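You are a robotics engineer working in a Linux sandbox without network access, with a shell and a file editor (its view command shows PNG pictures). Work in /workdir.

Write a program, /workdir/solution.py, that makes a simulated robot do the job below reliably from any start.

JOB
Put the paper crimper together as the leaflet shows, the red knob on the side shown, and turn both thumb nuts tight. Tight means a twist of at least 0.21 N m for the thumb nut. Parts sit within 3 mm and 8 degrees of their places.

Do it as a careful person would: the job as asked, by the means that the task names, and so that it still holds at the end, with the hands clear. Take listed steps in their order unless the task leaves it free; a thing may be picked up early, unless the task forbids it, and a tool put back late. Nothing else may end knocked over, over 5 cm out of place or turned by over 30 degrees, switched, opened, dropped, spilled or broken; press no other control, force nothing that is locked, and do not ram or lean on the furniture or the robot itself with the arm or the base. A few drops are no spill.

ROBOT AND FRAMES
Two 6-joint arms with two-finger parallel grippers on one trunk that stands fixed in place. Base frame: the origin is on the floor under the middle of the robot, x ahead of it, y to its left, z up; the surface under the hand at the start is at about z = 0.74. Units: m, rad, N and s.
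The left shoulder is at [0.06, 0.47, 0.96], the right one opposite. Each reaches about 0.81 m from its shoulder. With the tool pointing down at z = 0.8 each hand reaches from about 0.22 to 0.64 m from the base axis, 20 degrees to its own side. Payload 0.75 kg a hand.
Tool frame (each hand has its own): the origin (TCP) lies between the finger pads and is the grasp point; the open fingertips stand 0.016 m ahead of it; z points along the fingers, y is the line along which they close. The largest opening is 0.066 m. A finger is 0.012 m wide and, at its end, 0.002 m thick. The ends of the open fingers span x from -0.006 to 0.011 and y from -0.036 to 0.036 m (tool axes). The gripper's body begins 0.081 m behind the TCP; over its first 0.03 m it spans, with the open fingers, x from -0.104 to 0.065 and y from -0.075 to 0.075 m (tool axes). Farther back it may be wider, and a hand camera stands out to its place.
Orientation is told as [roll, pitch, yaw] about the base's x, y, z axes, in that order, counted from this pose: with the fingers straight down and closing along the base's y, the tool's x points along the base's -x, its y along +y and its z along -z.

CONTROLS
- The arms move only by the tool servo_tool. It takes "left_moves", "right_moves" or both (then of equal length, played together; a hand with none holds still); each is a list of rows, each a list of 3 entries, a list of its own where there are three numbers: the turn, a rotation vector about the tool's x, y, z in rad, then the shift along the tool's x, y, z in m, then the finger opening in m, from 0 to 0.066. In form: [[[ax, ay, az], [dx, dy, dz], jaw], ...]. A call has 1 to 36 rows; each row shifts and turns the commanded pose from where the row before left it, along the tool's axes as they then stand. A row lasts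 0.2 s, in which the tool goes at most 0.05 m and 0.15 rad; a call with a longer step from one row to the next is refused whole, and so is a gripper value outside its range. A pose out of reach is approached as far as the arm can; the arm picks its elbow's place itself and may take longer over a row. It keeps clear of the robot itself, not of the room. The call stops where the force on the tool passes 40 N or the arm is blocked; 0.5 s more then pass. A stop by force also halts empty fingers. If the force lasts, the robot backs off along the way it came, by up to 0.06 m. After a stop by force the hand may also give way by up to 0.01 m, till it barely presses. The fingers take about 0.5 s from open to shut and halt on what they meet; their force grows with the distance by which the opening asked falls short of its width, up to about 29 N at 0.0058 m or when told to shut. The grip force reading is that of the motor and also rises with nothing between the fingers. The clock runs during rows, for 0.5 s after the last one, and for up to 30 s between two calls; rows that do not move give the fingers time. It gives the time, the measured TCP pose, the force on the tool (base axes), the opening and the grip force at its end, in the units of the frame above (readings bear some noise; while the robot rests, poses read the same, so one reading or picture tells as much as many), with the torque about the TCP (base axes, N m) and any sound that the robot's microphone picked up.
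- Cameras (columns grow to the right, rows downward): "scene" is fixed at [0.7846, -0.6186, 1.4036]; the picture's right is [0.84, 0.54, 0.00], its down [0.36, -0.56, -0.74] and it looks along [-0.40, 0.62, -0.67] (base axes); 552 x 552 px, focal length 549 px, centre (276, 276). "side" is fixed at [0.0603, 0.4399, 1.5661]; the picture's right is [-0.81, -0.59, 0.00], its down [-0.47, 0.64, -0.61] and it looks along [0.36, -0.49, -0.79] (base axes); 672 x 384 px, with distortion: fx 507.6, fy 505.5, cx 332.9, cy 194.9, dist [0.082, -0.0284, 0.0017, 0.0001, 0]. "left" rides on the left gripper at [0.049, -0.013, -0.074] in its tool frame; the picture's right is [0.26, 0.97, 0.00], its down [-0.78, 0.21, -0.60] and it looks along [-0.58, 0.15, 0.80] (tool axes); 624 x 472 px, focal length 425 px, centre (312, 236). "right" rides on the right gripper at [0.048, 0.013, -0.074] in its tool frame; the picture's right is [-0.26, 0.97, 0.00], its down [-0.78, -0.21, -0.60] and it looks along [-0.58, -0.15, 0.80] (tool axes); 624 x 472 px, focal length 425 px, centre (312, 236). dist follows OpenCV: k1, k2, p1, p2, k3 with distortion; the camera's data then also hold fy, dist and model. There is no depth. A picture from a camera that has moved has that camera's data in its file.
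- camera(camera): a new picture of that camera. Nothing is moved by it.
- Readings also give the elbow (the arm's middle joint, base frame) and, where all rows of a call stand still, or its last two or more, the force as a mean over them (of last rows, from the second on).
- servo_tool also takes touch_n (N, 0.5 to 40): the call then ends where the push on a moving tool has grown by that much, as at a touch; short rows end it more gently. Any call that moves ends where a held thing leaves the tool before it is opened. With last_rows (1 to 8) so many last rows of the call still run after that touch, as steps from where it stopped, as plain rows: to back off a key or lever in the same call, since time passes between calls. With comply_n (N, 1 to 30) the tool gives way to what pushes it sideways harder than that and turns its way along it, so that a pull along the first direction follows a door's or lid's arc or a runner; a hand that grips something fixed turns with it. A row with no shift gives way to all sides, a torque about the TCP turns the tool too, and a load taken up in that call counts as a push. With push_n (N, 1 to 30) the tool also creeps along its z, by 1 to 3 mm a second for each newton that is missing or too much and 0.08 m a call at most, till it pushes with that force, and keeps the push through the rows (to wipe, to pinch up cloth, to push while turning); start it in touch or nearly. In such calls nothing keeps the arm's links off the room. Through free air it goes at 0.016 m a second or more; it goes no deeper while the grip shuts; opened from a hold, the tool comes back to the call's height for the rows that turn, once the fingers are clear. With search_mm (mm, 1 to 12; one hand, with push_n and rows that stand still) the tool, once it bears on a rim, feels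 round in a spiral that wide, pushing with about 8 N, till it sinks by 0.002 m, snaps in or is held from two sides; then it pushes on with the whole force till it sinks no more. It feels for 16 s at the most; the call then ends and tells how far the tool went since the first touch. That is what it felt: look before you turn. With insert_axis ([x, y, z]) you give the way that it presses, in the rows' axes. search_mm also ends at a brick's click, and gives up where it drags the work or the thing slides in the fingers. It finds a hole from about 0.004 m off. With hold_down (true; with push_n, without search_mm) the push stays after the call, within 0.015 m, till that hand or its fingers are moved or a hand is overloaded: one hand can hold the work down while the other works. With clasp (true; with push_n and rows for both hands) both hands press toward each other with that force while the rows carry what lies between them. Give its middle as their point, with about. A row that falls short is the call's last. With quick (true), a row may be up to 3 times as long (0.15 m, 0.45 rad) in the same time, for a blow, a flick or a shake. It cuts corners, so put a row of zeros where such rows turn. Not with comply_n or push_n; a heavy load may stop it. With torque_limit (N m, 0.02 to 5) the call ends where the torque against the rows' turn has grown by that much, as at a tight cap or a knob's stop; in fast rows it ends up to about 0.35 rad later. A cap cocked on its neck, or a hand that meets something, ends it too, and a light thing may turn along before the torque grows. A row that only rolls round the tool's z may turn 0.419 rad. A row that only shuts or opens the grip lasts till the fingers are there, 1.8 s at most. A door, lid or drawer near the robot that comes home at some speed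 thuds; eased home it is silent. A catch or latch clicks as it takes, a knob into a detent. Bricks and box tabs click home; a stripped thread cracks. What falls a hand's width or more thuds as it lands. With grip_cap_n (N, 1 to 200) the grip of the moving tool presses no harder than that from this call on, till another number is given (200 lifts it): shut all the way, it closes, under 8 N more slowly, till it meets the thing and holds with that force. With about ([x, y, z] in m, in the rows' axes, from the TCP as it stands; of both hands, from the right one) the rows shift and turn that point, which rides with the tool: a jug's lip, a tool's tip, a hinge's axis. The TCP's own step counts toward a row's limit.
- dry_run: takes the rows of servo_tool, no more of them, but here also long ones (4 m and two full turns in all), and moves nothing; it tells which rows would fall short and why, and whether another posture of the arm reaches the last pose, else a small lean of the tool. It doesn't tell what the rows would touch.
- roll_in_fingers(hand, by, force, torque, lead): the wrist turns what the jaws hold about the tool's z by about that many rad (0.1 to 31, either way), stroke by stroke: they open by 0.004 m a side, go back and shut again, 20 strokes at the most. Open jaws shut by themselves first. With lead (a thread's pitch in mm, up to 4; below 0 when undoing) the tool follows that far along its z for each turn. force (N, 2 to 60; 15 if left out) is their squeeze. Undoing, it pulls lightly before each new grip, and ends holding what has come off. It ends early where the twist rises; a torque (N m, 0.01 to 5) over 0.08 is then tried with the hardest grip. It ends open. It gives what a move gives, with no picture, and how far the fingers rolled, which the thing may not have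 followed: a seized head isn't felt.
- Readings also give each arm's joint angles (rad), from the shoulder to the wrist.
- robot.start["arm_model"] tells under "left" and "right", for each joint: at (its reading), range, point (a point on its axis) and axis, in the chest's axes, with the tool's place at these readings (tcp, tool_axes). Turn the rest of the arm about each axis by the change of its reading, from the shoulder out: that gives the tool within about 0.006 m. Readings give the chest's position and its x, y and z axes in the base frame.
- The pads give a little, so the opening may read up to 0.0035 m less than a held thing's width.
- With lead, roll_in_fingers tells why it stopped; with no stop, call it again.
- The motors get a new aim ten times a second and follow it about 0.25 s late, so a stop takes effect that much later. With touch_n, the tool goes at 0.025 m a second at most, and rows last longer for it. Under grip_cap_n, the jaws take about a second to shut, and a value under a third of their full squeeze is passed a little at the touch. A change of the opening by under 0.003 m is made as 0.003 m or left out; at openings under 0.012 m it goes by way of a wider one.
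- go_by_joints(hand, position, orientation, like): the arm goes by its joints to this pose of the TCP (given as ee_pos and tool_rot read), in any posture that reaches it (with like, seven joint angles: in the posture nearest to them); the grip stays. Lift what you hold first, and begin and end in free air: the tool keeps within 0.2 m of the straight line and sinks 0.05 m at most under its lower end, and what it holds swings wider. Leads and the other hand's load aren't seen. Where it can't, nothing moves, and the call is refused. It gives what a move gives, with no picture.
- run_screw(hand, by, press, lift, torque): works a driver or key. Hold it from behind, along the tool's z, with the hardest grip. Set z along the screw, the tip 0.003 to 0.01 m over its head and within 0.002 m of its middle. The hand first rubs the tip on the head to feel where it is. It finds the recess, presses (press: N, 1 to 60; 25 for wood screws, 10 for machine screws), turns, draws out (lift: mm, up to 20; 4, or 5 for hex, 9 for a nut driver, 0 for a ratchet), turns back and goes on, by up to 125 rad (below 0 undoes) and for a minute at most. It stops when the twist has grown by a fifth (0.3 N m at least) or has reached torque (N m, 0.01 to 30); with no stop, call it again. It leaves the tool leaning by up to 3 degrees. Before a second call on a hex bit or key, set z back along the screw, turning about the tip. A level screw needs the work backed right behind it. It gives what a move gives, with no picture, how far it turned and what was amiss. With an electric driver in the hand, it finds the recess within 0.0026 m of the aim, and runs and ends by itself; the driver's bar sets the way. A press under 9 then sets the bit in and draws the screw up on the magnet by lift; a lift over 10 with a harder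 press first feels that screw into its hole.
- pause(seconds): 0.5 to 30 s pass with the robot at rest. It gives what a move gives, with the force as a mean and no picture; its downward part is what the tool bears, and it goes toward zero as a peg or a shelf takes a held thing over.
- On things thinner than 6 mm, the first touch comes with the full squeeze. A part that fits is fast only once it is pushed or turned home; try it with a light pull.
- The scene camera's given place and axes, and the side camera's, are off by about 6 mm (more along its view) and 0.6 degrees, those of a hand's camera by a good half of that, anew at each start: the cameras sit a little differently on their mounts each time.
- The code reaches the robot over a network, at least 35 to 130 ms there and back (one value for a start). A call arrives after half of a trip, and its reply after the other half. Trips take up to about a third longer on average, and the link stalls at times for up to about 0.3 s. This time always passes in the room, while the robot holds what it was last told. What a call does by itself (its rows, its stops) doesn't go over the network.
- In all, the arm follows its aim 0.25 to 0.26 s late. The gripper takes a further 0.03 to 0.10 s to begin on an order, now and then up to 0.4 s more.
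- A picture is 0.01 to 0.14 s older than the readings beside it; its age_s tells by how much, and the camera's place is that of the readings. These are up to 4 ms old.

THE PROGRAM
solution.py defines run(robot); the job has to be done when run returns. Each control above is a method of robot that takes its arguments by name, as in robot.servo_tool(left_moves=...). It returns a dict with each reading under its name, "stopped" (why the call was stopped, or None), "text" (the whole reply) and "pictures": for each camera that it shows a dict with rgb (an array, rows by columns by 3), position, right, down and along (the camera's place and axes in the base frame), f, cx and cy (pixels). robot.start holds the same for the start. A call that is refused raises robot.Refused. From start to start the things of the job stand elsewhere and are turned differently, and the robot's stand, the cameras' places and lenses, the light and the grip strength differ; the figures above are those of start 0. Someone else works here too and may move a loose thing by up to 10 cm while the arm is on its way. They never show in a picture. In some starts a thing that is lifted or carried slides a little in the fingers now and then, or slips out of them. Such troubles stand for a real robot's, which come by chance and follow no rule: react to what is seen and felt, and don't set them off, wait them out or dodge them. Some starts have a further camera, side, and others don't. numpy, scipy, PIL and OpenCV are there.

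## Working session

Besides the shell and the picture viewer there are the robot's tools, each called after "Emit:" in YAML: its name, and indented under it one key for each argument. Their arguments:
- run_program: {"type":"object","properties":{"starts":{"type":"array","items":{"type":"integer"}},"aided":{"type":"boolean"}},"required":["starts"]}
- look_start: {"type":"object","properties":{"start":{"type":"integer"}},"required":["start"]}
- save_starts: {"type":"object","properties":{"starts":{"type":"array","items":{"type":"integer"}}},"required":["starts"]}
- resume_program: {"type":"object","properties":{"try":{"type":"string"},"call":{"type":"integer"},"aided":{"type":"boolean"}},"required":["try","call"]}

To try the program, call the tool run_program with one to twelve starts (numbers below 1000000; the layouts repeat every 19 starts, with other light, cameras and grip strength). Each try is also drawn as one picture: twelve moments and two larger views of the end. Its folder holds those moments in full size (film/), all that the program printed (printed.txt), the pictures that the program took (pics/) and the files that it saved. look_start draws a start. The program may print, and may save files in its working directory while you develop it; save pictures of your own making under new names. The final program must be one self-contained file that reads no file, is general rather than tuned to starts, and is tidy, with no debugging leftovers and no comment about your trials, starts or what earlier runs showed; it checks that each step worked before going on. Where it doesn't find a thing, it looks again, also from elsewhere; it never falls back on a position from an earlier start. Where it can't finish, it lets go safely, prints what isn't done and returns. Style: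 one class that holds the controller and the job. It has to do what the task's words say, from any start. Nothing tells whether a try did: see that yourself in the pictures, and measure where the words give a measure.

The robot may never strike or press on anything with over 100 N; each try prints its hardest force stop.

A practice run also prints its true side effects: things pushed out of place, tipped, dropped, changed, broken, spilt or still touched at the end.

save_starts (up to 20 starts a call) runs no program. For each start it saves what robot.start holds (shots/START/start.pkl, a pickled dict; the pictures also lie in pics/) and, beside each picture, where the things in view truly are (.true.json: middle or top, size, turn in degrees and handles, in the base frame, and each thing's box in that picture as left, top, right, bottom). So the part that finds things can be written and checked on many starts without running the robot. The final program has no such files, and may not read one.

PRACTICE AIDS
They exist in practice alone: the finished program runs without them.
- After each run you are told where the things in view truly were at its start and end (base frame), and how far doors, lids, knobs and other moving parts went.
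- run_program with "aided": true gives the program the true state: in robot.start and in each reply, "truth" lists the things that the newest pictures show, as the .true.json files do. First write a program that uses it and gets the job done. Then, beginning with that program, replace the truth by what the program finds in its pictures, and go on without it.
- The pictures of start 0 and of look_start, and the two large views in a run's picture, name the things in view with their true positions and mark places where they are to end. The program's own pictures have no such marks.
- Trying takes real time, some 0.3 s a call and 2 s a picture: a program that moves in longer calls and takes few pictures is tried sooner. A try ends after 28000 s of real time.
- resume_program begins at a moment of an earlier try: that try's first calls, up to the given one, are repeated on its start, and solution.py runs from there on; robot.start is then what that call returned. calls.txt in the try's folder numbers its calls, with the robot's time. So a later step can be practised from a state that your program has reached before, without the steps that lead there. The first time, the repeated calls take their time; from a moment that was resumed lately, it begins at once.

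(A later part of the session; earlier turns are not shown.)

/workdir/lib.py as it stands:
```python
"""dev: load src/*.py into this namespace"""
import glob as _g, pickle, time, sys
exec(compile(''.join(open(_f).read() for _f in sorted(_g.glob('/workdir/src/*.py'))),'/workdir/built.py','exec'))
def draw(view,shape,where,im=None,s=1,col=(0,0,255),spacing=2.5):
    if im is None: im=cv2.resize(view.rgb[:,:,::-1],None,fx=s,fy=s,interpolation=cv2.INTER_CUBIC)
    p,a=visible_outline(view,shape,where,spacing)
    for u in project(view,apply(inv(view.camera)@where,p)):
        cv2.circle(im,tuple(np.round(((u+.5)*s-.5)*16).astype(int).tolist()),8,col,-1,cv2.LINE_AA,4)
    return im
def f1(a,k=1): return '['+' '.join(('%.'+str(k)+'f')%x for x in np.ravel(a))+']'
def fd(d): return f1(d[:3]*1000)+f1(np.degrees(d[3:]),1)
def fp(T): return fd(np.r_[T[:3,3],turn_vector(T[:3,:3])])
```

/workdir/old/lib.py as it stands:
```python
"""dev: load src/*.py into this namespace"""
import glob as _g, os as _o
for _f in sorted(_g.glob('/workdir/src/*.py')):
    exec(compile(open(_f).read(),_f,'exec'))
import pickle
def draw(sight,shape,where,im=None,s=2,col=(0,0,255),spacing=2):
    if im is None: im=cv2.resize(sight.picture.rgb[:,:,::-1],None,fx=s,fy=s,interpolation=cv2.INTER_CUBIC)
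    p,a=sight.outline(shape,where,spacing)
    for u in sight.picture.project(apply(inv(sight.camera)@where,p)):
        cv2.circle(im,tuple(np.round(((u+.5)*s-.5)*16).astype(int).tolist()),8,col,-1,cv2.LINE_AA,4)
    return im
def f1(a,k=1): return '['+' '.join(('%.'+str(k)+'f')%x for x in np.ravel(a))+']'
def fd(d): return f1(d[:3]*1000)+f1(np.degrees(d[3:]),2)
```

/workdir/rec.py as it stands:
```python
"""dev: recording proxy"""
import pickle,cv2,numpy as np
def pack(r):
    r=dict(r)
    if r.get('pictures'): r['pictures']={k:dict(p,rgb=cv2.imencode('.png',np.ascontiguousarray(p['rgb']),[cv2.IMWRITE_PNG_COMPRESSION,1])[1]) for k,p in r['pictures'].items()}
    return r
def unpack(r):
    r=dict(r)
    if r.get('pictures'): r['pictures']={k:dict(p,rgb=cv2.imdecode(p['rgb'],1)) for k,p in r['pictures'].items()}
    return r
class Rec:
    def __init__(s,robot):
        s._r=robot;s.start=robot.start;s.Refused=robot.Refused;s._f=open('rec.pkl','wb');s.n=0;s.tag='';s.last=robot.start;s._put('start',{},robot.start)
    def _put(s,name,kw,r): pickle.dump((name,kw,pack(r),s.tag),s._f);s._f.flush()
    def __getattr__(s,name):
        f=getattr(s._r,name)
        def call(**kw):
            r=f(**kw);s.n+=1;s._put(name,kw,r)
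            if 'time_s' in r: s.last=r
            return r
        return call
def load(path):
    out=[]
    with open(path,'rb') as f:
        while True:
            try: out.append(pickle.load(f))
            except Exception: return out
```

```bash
        """Finds a nut on its stud from close by, which tells how far down it is and how the frame has slid."""
        view, where = self.look(part.arm), self.frame() @ part.seat
        found = rated_fit(view, colour_votes(view, NUT.colours), NUT.shape, where, spread((3, 3, 1.5), (0, 0, 12)))
        if found.good:
            part.seat = lifted(part.seat, (found.pose - where)[2, 3])
            self.place_frame(pose((found.pose - where)[:3, 3]) @ self.frame(), 1 * MM, 0.02)
        return found.good

    def wrench(self, arm):
        """Inches a gripped nut on, also past a slip of the fingers, and says whether it then resists as a tight one."""
        self.relax(arm)
        twists = [0]
        while len(twists) < 30 and arm.aim[5] < JOINT_RANGE[1, 5]:
            self.drive(arm, [arm.aim + (0.01 if arm.twist > self.TIGHT else 0.03) * ROLL], rest=1)
            twists.append(arm.twist)
            if min(twists[-2:]) > self.TIGHT:
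                return True
        return False

    def screw_down(self, part):
        """Turns a nut on its stud, stroke by stroke, and says whether it ends tight."""
        arm, tight = part.arm, False
        self.make_way(arm)
        arm.jaw = 0.042
        self.travel(arm, self.within_reach(arm, lifted(self.round_nut(part), 0.03)))
        self.check_frame(self.look(arm))
        for _ in range(18):
            if not self.sight_nut(part):
                break
            if length(difference(self.tool(arm), self.round_nut(part))[:3]) > 6 * MM:
                self.glide(arm, self.round_nut(part), speed=0.04)
            self.settle(arm, self.round_nut(part), 1.2 * MM, tries=3)
            self.relax(arm)
            self.set_jaw(arm, 0)
            if abs(arm.opening - NUT.grips[0].width + 1.5 * MM) < 2.5 * MM:
                tight = not self.orbit(arm, self.STROKE, torque_limit=0.25) and self.wrench(arm)
            self.relax(arm)
            self.set_jaw(arm, 0.042)
            if tight:
                tight = self.sight_nut(part)
                break
            self.orbit(arm, -self.STROKE)
        self.let_go(arm, 0.042, 0.04)
        return tight
EOF
cat > src/90_job.py <<'EOF'

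    # The job

    def sweep(self, arm, aside=0.0):
        """Takes pictures from all the stations of a hand, or from a little aside of them."""
        self.make_way(arm)
        self.park(arm)
        views = []
        for x, y, z, yaw, pitch in STATIONS:
            rotation = turn((yaw * DEG + 5 * aside) * arm.side * Z) @ turn(pitch * DEG * Y) @ DOWN
            self.glide(arm, self.within_reach(arm, pose((x + aside, (y - aside) * arm.side, z), rotation)), speed=0.2)
            views.append(self.snap(arm))
        return views

    def survey(self):
        """Calibrates both hands and maps the mat, the frame, the parts and the cradles."""
        views = []
        for arm in self.arms.values():
            self.jump(arm, pose(HOME * [1, arm.side, 1], DOWN))
            arm.parked = True
        for arm in self.arms.values():
            own = self.sweep(arm)
            self.calibrate_camera(arm, own)
            if not self.find_frame(own) and not self.find_frame(self.sweep(arm, 0.05)):
                raise RuntimeError("the frame is not to be seen")
            views += own
        self.map_mat(views)
        self.spot_parts(views, 0.6)
        self.spot_cradles(views, 0.3)

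    def hunt(self, part):
        """Looks for a part whose place is not known, with either hand and from more and more stations."""
        for (aside, shown), side in product(((0, 0.6), (0.05, 0.45), (-0.03, 0.3)), (1, -1)):
            if part.pose is None:
                self.spot_parts(self.sweep(self.arms[side * part.arm.side], aside), shown)
        if part.pose is None:
            raise RuntimeError(f"the {part.sort.name} is not to be seen")

    def check_frame(self, view):
        """Sights the frame, allowing if need be that it has slid; notes and says whether it was found."""
        for shift, angle in ((0.3 * MM, 0.003), (8 * MM, 0.08)):
            self.place_frame(self.frame(), shift, angle)
            self.frame_lost = self.sight_frame(view) is None
            if not self.frame_lost:
                break
        return not self.frame_lost

    def hunt_frame(self):
        for aside, arm in product((0, 0.05), self.arms.values()):
            if self.frame_lost:
                self.place_frame(self.frame(), 0.05, 0.3)
                self.frame_lost = not self.find_frame(self.sweep(arm, aside))
        if self.frame_lost:
            raise RuntimeError("the frame is not to be seen")

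    def work_spot(self):
        """The frame's nearest pose on the mat at which each hand stands upright over its own stud."""
        def cost(spot):
            overhang = -self.inside_mat(apply(spot, box(*FRAME.bounds.T))).min()
            return (8 * max(self.stretch(spot) - 0.56, 0) + 20 * max(overhang - 0.022, 0)
                    + length((spot - self.frame())[:3, 3]))

        places = product(np.arange(0.3, 0.6, 0.005), np.arange(-0.1, 0.1, 0.005), [MAT_TOP + FEET])
        return min(map(pose, places), key=cost)

    def stretch(self, where):
        """How far the farther stud is from its hand's shoulder, with the frame at a pose."""
        return max(length((apply(where, part.seat[:3, 3]) - part.arm.shoulder)[:2]) for part in self.parts[-2:])

    def draw_frame(self, spot):
        """Draws the frame by one of its towers to a pose."""
        ends = np.array([self.frame(), spot])
        choice = sorted(product(self.arms.values(), STAND.grips),
                        key=lambda pair: self.strain(pair[0], ends @ pair[1].tool).sum())
        for arm, grip in choice:
            above = grip.tool @ pose(-0.08 * Z)
            if (all(self.reaches(arm, tool) for tool in (*ends @ grip.tool, *ends @ above))
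                    and self.room(hand_solids(self.frame() @ grip.tool, OPEN), self.things()) > 5 * MM):
                break
        else:
            raise RuntimeError("no hand reaches the frame")
        self.make_way(arm)
        arm.jaw = OPEN
        self.travel(arm, self.frame() @ above)
        if not self.check_frame(self.snap(arm)):
            return
        self.settle(arm, self.frame() @ above, 1.5 * MM, tries=2)
        self.glide(arm, self.frame() @ grip.tool)
        self.settle(arm, self.frame() @ grip.tool, 1.5 * MM, tries=3)
        self.set_jaw(arm, 0)
        beyond = np.zeros(6)
        for _ in range(4 if abs(arm.opening - grip.width) < 3 * MM else 0):
            hold = inv(self.frame()) @ self.tool(arm)
            self.glide(arm, displaced(spot @ hold, beyond), speed=0.04)
            beyond += difference(self.tool(arm), spot @ hold) * [1, 1, 0, 0, 0, 1]
            self.place_frame(self.tool(arm) @ inv(hold), 4 * MM, 0.08)
            self.sight_frame(self.snap(arm))
            error = difference(self.frame(), spot)
            if length(error[:2]) < 5 * MM and abs(error[5]) < 5 * DEG or length(beyond[:2]) > 0.025:
                break
        self.relax(arm)
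        self.let_go(arm, OPEN, 0.08)
        self.place_frame(self.frame(), 2 * MM, 0.02)
        self.check_frame(self.snap(arm))

    def awkward(self, part):
        """Whether a loose part is in the frame's way, or is a block that lies tipped or far from its hand."""
        near = clearance(self.frame_way(), apply(part.pose, part.sort.shape.skin)).min()
        if not part.sort.spare_grips:
            return near < 0.01
        far = length((part.pose[:3, 3] - part.arm.shoulder)[:2]) > 0.58
        return near < 0.018 or far or abs(part.pose[2, 2]) < np.cos(14 * DEG)

    def shift(self, part):
        """Moves a part to a berth, with whichever hand does it more easily; says whether either could."""
        choice = part.sort.grips + part.sort.spare_grips
        plans = [self.plan(arm, part, self.berths(arm, part), choice) for arm in self.arms.values()]
        plan = min(filter(None, plans), key=lambda plan: plan.cost + 0.1 * (plan.arm is not part.arm), default=None)
        if plan and self.take(plan.arm, part, self.berths(plan.arm, part), choice):
            self.put_down(plan.arm)
        return plan is not None

    def frame_is_handy(self):
        yaw = difference(self.frame(), self.spot)[5]
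        return not self.frame_lost and self.stretch(self.frame()) < self.stretch(self.spot) + 0.014 and abs(yaw) < 0.2

    def bring_frame(self):
        """Unless the frame stands within easy reach, clears its way and draws it to the work spot."""
        for _ in range(4):
            self.hunt_frame()
            if self.frame_is_handy():
                return
            waiting = [part for part in self.parts if not part.seated]
            for _ in range(3):
                for part in sorted(waiting, key=lambda part: np.inf if part.pose is None else part.pose[0, 3]):
                    self.hunt(part)
                    if self.awkward(part):
                        self.shift(part)
            self.draw_frame(self.spot)
        if not self.frame_is_handy():
            raise RuntimeError("the frame does not come within reach")

    def install(self, part):
        """Brings a part to its seat, starting anew wherever a step fails."""
        for attempt in range(8):
            self.bring_frame()
            self.hunt(part)
            goals = [lifted(self.frame() @ part.seat, part.sort.drop)]
            plan = self.plan(part.arm, part, goals, part.sort.grips)
            if plan is None or (attempt < 3 and part.sort.spare_grips and plan.cost > 0.3):
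                if self.shift(part):
                    continue
            plan = self.take(part.arm, part, goals, part.sort.grips)
            if plan and self.insert(part, plan.twin):
                return
        raise RuntimeError(f"the {part.sort.name} does not go into its place")

    def tighten(self, part, top):
        """Screws a nut down until it is tight, well below the top of its thread."""
        for _ in range(3):
            self.bring_frame()
            part.tight = self.screw_down(part) and part.seat[2, 3] < top - THREAD / 2
            if part.tight:
                return
        raise RuntimeError("a thumb nut does not screw down tight")

    def assemble(self):
        self.survey()
        home, self.spot = self.frame(), self.work_spot()
        nuts, top = self.parts[-2:], self.parts[-1].seat[2, 3]
        for part in self.parts:
            self.install(part)
            if part.sort is NUT:
                self.tighten(part, top)
        self.tighten(nuts[0], top)
        self.draw_frame(home)

    def withdraw(self):
        """Puts down whatever a hand still holds and takes both hands clear."""
        for arm in self.arms.values():
            if arm.held:
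                self.put_down(arm)
            if not arm.parked and arm.jaw == 0:
                self.let_go(arm, OPEN, 0.05)
            self.park(arm)

    def run(self):
        for step in (self.assemble, self.withdraw):
            try:
                step()
            except (RuntimeError, self.robot.Refused) as trouble:
                print(f"Stopped: {trouble}")
        undone = [f"{part.sort.name} not in place" for part in self.parts if not part.seated]
        undone += [f"{part.arm.name} thumb nut not tight" for part in self.parts[-2:] if not part.tight]
        print("Not done: " + ", ".join(undone) if undone else "The crimper is put together and both nuts are tight.")


def run(robot):
    CrimperAssembly(robot).run()
EOF
cat > t2.py <<'EOF'
from sub import sub
sub('60_arm.py','pose=None, seated=False) for','pose=None, seated=False, tight=False) for')
sub('60_arm.py','self.crimper, self.cradles, self.mat, self.spot = FRAME, [], None, None','self.crimper, self.cradles, self.mat, self.spot, self.frame_lost = FRAME, [], None, None, False')
sub('60_arm.py','    HOVER = 0.06\n','''    HOVER = 0.06  # how far short of a grip the hand stops to look
    STROKE = 2.05  # how far the wrist rolls each way with a nut
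    TIGHT = 0.34  # the twist to be read at a tight nut: what is asked for, with the wrist's friction and a margin
''')
EOF
./py t2.py
python - <<'EOF'
s=open('/workdir/devrun.py').read()
a=s.index("err=lambda"); b=s.index("_fit=lib")
s=s[:a]+'''err=lambda s,a,g,*_:fd(difference(s.tool(a),g))
for n in('travel','glide','settle','wiggle'): wrap(n,err)
for n in('plan','sight_frame','line_up','lower','let_go','close_in','hover','find_frame','wrench'): wrap(n)
wrap('check_seat'); wrap('orbit',lambda s,a,*_:'jaw %.1f T %.2f z %.1f'%(a.opening*1000,a.twist,(s.tool(a)[2,3]-MAT_TOP)*1000))
wrap('sight_nut',lambda s,p:'z %.1f frame %s'%(p.seat[2,3]*1000,f1(s.errors[18:]*[1000,1000,57.3])))
wrap('relocate',lambda s,p,*_:fp(p.pose) if p.pose is not None else '')
wrap('inspect',lambda s,a,*_:fp(a.held.pose) if a.held else '')
wrap('set_jaw',lambda s,a,*_:'%.1f'%(a.opening*1000))
wrap('sweep')
for n in('take','put_down','insert'): wrap(n,enter=True)
def check(name):
    f=getattr(Dev,name)
    def g(s,*a):
        s.save(name); return f(s,*a)
    setattr(Dev,name,g)
for n in('draw_frame','install','shift','tighten'): wrap(n,lambda s,*_:f1(s.errors[18:]*[1000,1000,57.3]),enter=True); check(n)
def rf(*a):
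    r=_fit(*a); FITS.append(r); return r
FITS=[]
def tell(name):
    f=getattr(Dev,name)
    def g(s,*a,**k):
        FITS.clear(); r=f(s,*a,**k)
        if FITS: s.log('  fit',*[brief(x) for x in FITS[:2]])
        return r
    setattr(Dev,name,g)
for n in('check_seat','inspect'): tell(n)
_fit=lib.rated_fit; lib.rated_fit=rf
'''+s[s.index("def start("):]
open('/workdir/devrun.py','w').write(s)
EOF
cat > solution.py <<'EOF'
import sys; sys.path.insert(0,'/workdir')
from devrun import *
def run(robot):
    start(robot).run()
EOF
cp solution.py full.py
cat > t.py <<'EOF'
from off import *
for n in (1,4,5,7,8,9,10,12,13,17,18):
    d='runs/013_start%d'%n; c,V=replay(d); old=pickle.load(open(d+'/state.pkl','rb'))
    c.errors=old['errors']; c.mat=old['mat']; c.cradles=old['cradles']
    for p,o in zip(c.parts,old['parts']): p.pose=o.pose
    c.spot=c.work_spot(); t0=time.time(); txt=''
    for rnd in range(3):
      for p in sorted(c.parts,key=lambda p:p.pose[0,3]):
        if c.awkward(p):
            ch=p.sort.grips+p.sort.spare_grips
            pl=min(filter(None,[c.plan(a,p,c.berths(a,p),ch) for a in c.arms.values()]),key=lambda pl:pl.cost+.1*(pl.arm is not p.arm),default=None)
            txt+='\n   %s.%s %s t%.0f '%(p.sort.name[:5],p.arm.name[0],f1(p.pose[:2,3]*1000,0),np.degrees(np.arccos(abs(p.pose[2,2]))))
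            if not pl: txt+='NO PLAN'; continue
            txt+='%s c%.2f lean %.0f>%.0f w%.1f to %s t%.0f'%(pl.arm.name[0],pl.cost,np.degrees(np.arccos(-pl.tool[2,2])),np.degrees(np.arccos(-(pl.end@pl.grip.tool)[2,2])),pl.grip.width*1000,f1(pl.end[:2,3]*1000,0),np.degrees(np.arccos(abs(pl.end[2,2]))))
            y=pl.end[:3,1]; p.pose=pose(np.r_[pl.end[:2,3],.758],turn((np.arctan2(y[1],y[0])-np.pi/2)*Z))
    print(n,f1(c.errors[18:20]*1000,0),'->',f1(c.spot[:2,3]*1000,0),'%.3f'%c.stretch(c.spot),'%.0fs'%(time.time()-t0),txt)
    c.place_frame(c.spot,0,0); txt=''
    for p in c.parts:
        pl=c.plan(p.arm,p,[lifted(c.frame()@p.seat,p.sort.drop)],p.sort.grips); txt+=' %.2f'%pl.cost if pl else ' NONE'
        p.pose=None; p.seated=True
    print('   ',txt)
EOF
./py t.py
```

```text
1 [592 -20] -> [445 -15] 0.565 1s 
   brass.l [395 -60] t2 l c0.10 lean 12>10 w21.8 to [430 135] t0
   nylon.r [408 -104] t2 r c-0.01 lean 2>0 w21.8 to [430 -150] t0
   brass.r [564 -127] t1 r c0.07 lean 11>10 w21.8 to [430 -210] t0
     0.02 0.05 0.02 -0.00 0.16 0.06 0.04 0.60 0.01 0.01
4 [491 73] -> [420 0] 0.558 1s 
   brass.r [272 -132] t18 r c0.05 lean 9>10 w21.8 to [385 -135] t0
   nylon.r [273 75] t33 r c0.19 lean 20>15 w20.9 to [325 -165] t0
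   brass.l [337 -11] t1 l c-0.01 lean 1>0 w21.8 to [325 165] t0
     0.00 0.06 -0.00 -0.00 0.04 0.04 0.04 0.04 -0.01 0.00
5 [529 34] -> [435 -15] 0.558 1s 
   brass.r [314 -249] t88 r c0.85 lean 33>35 w20.9 to [385 -150] t20
   nylon.r [379 -79] t1 r c-0.01 lean 1>0 w20.9 to [445 -150] t0
   brass.l [475 -69] t2 r c0.27 lean 12>18 w20.9 to [355 120] t15
     0.02 0.05 0.01 0.02 0.05 0.05 NONE 0.10 -0.00 0.00
7 [530 76] -> [435 -15] 0.558 1s 
   nylon.l [306 27] t90 l c0.94 lean 40>35 w21.8 to [355 135] t15
   nylon.r [329 -36] t1 r c-0.01 lean 1>0 w21.8 to [370 -150] t0
     0.02 0.05 0.01 0.01 0.07 0.05 0.04 0.10 -0.00 0.00
8 [533 27] -> [435 -15] 0.558 1s 
   nylon.l [319 318] t42 l c0.22 lean 12>10 w20.9 to [430 165] t20
   brass.r [349 -36] t1 r c-0.01 lean 1>0 w20.9 to [400 -150] t0
   nylon.r [395 280] t1 l c0.31 lean 9>25 w21.8 to [355 -135] t15
     0.02 0.04 0.01 0.14 0.05 0.05 0.04 0.10 -0.00 0.00
9 [484 -19] -> [435 -15] 0.558 1s 
   brass.r [263 -240] t90 r c0.93 lean 35>40 w21.8 to [385 -150] t15
   nylon.l [266 34] t20 l c0.05 lean 10>10 w21.8 to [385 120] t0
   nylon.r [351 -84] t1 r c-0.01 lean 1>0 w20.9 to [325 -135] t0
   brass.l [478 -154] t1 r c-0.00 lean 1>0 w21.8 to [310 -30] t0
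     0.02 0.37 0.01 -0.00 0.03 0.06 0.04 0.09 0.00 0.00
10 [587 -20] -> [440 -15] 0.561 1s 
   brass.l [414 -140] t1 r c0.44 lean 15>30 w21.8 to [415 120] t15
   nylon.l [431 -23] t0 l c0.09 lean 10>10 w20.9 to [445 165] t0
   nylon.r [439 -96] t0 r c-0.01 lean 0>0 w21.8 to [445 -150] t0
     0.02 0.07 0.01 -0.00 0.10 0.06 0.04 0.39 0.00 0.00
12 [491 80] -> [415 5] 0.559 1s 
   brass.r [318 -55] t1 r c-0.01 lean 1>0 w20.9 to [370 -135] t0
   brass.l [357 50] t1 l c-0.01 lean 1>0 w21.8 to [370 195] t0
   nylon.r [374 136] t1 l c0.08 lean 9>10 w21.8 to [310 -105] t0
     -0.00 0.04 -0.00 0.02 0.05 0.04 0.04 0.03 -0.01 0.00
13 [531 27] -> [435 -15] 0.558 1s 
   brass.l [313 4] t21 l c0.12 lean 1>20 w20.9 to [370 135] t0
   nylon.l [407 61] t2 l c-0.01 lean 2>0 w20.9 to [430 165] t0
   nylon.r [455 -85] t1 r c0.01 lean 6>5 w20.9 to [445 -150] t0
     0.02 0.04 0.00 0.01 0.05 0.05 NONE 0.10 -0.00 0.00
17 [535 77] -> [435 -15] 0.558 1s 
   nylon.r [310 56] t89 r c0.91 lean 36>35 w20.9 to [400 -150] t20
   brass.r [314 -53] t55 r c0.34 lean 16>20 w20.9 to [445 -180] t20
   brass.l [425 30] t2 l c-0.00 lean 2>0 w20.9 to [385 165] t0
     0.02 0.05 0.00 -0.01 0.08 0.05 0.36 0.10 -0.00 0.00
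18 [477 76] -> [410 10] 0.559 1s 
   brass.l [259 129] t21 l c0.06 lean 12>10 w20.9 to [310 165] t0
   nylon.r [298 248] t1 l c0.16 lean 16>15 w21.8 to [310 -120] t0
     -0.00 0.04 -0.01 NONE 0.04 0.04 0.04 0.02 -0.01 0.00
```

```bash
cd /workdir && ls && wc -l src/*.py && cat devrun.py && cat lg && cat py
```

```text
__pycache__
armdata.pkl
dev.py
devrun.py
full.py
lagdata.py
lg
lib.py
mont.py
mounts.pkl
off.py
old
pics
py
rec.py
runs
shots
solution.py
src
start0
sub.py
t.py
t2.py
t_find.py
v
views.pkl
zoom.py
   15 src/00_head.py
   95 src/10_geom.py
  101 src/20_shape.py
  148 src/30_fit.py
   78 src/35_colour.py
  132 src/40_parts.py
   44 src/50_kin.py
  117 src/60_arm.py
   89 src/70_see.py
   88 src/75_find.py
  107 src/80_plan.py
  197 src/85_hand.py
   65 src/87_nut.py
  199 src/90_job.py
 1475 total
"""dev: logging + checkpoints around the controller"""
import sys,os; sys.path.insert(0,'/workdir')
import lib
from lib import *
from rec import Rec
SORTS={s.name:s for s in (KNOB_ROLLER,PLAIN_ROLLER,BRIDGE,FEED_PLATE,NUT,BRASS,NYLON)}
LOG=open('log.txt','w')
class Dev(CrimperAssembly):
    depth=0
    def log(s,*a):
        print('%4d %5.0f '%(s.robot.n+s.n0,s.robot.last.get('time_s',0))+' '*Dev.depth+' '.join(map(str,a)),file=LOG,flush=True)
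    def save(s,name):
        d={k:v for k,v in s.__dict__.items() if k not in('robot',)}
        class P(pickle.Pickler):
            def persistent_id(_,o):
                if isinstance(o,Record) and getattr(o,'name',None) in SORTS and hasattr(o,'lies'): return o.name
        with open('state_%d.pkl'%(s.robot.n+s.n0),'wb') as f: P(f).dump(d)
        s.log('CHECKPOINT',name)
    def restore(s,path):
        class U(pickle.Unpickler):
            def persistent_load(_,k): return SORTS[k]
        s.__dict__.update(U(open(path,'rb')).load()); s.n0=int(path.split('_')[-1][:-4])
    def read(s,r):
        if r.get('stopped') or 'out of reach' in r.get('text','') or 'sound' in r.get('text','').lower():
            s.log('!!',r.get('stopped'),[l for l in r['text'].split('\n') if not l.startswith(('left_','right_','time_s','chest'))])
        return super().read(r)
def brief(x):
    if isinstance(x,Record):
        if hasattr(x,'match'): return 'm%.2f n%d %s'%(x.match,x.count,fd(x.twist))+(' f%.2f s%.2f'%(x.fill,x.shown) if hasattr(x,'fill') else '')
        if hasattr(x,'grip'): return 'plan c%.2f lean %.0f>%.0f at %s'%(x.cost,np.degrees(np.arccos(-x.tool[2,2])),np.degrees(np.arccos(-(x.end@x.grip.tool)[2,2])),f1(x.start[:3,3]*1000,0))
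        if hasattr(x,'sort'): return x.sort.name.split()[0]+'.'+x.arm.name[0]
        if hasattr(x,'shoulder'): return x.name[0]
        return ''
    if isinstance(x,np.ndarray) and x.shape==(4,4): return f1(x[:3,3]*1000,0)
    if isinstance(x,(bool,np.bool_,type(None),str,int)): return str(x)
    if isinstance(x,float): return '%.4f'%x
    return ''
def wrap(name,extra=None,enter=False):
    f=getattr(CrimperAssembly,name,None)
    if f is None: return
    def g(s,*a,**k):
        if enter: s.log('>'+name,*[brief(x) for x in a])
        Dev.depth+=1
        try: r=f(s,*a,**k)
        finally: Dev.depth-=1
        s.log(name,*[brief(x) for x in a],'->',brief(r),extra(s,*a) if extra else '')
        return r
    setattr(Dev,name,g)
err=lambda s,a,g,*_:fd(difference(s.tool(a),g))
for n in('travel','glide','settle','wiggle'): wrap(n,err)
for n in('plan','sight_frame','line_up','lower','let_go','close_in','hover','find_frame','wrench'): wrap(n)
wrap('check_seat'); wrap('orbit',lambda s,a,*_:'jaw %.1f T %.2f z %.1f'%(a.opening*1000,a.twist,(s.tool(a)[2,3]-MAT_TOP)*1000))
wrap('sight_nut',lambda s,p:'z %.1f frame %s'%(p.seat[2,3]*1000,f1(s.errors[18:]*[1000,1000,57.3])))
wrap('relocate',lambda s,p,*_:fp(p.pose) if p.pose is not None else '')
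wrap('inspect',lambda s,a,*_:fp(a.held.pose) if a.held else '')
wrap('set_jaw',lambda s,a,*_:'%.1f'%(a.opening*1000))
wrap('sweep')
for n in('take','put_down','insert'): wrap(n,enter=True)
def check(name):
    f=getattr(Dev,name)
    def g(s,*a):
        s.save(name); return f(s,*a)
    setattr(Dev,name,g)
for n in('draw_frame','install','shift','tighten'): wrap(n,lambda s,*_:f1(s.errors[18:]*[1000,1000,57.3]),enter=True); check(n)
def rf(*a):
    r=_fit(*a); FITS.append(r); return r
FITS=[]
def tell(name):
    f=getattr(Dev,name)
    def g(s,*a,**k):
        FITS.clear(); r=f(s,*a,**k)
        if FITS: s.log('  fit',*[brief(x) for x in FITS[:2]])
        return r
    setattr(Dev,name,g)
for n in('check_seat','inspect'): tell(n)
_fit=lib.rated_fit; lib.rated_fit=rf
def start(robot,state=None):
    r=Rec(robot)
    if state:
        c=Dev.__new__(Dev); c.robot=r; c.restore(state); c.read(robot.start)
    else:
        Dev.n0=0; c=Dev(r)
    return c
#!/bin/bash
# lg start [from-pattern]: log of the newest run of that start
d=$(ls -d /workdir/runs/*_start$1 | tail -1); echo $d
sed -n "/${2:-CHECKPOINT survey}/,\$p" $d/log.txt | cut -c1-${W:-130}
#!/bin/bash
rm -f /workdir/v/a.png /workdir/v/b.png /workdir/v/c.png
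OMP_NUM_THREADS=1 PYTHONPATH=$PYTHONPATH:/workdir exec python "$@"
```

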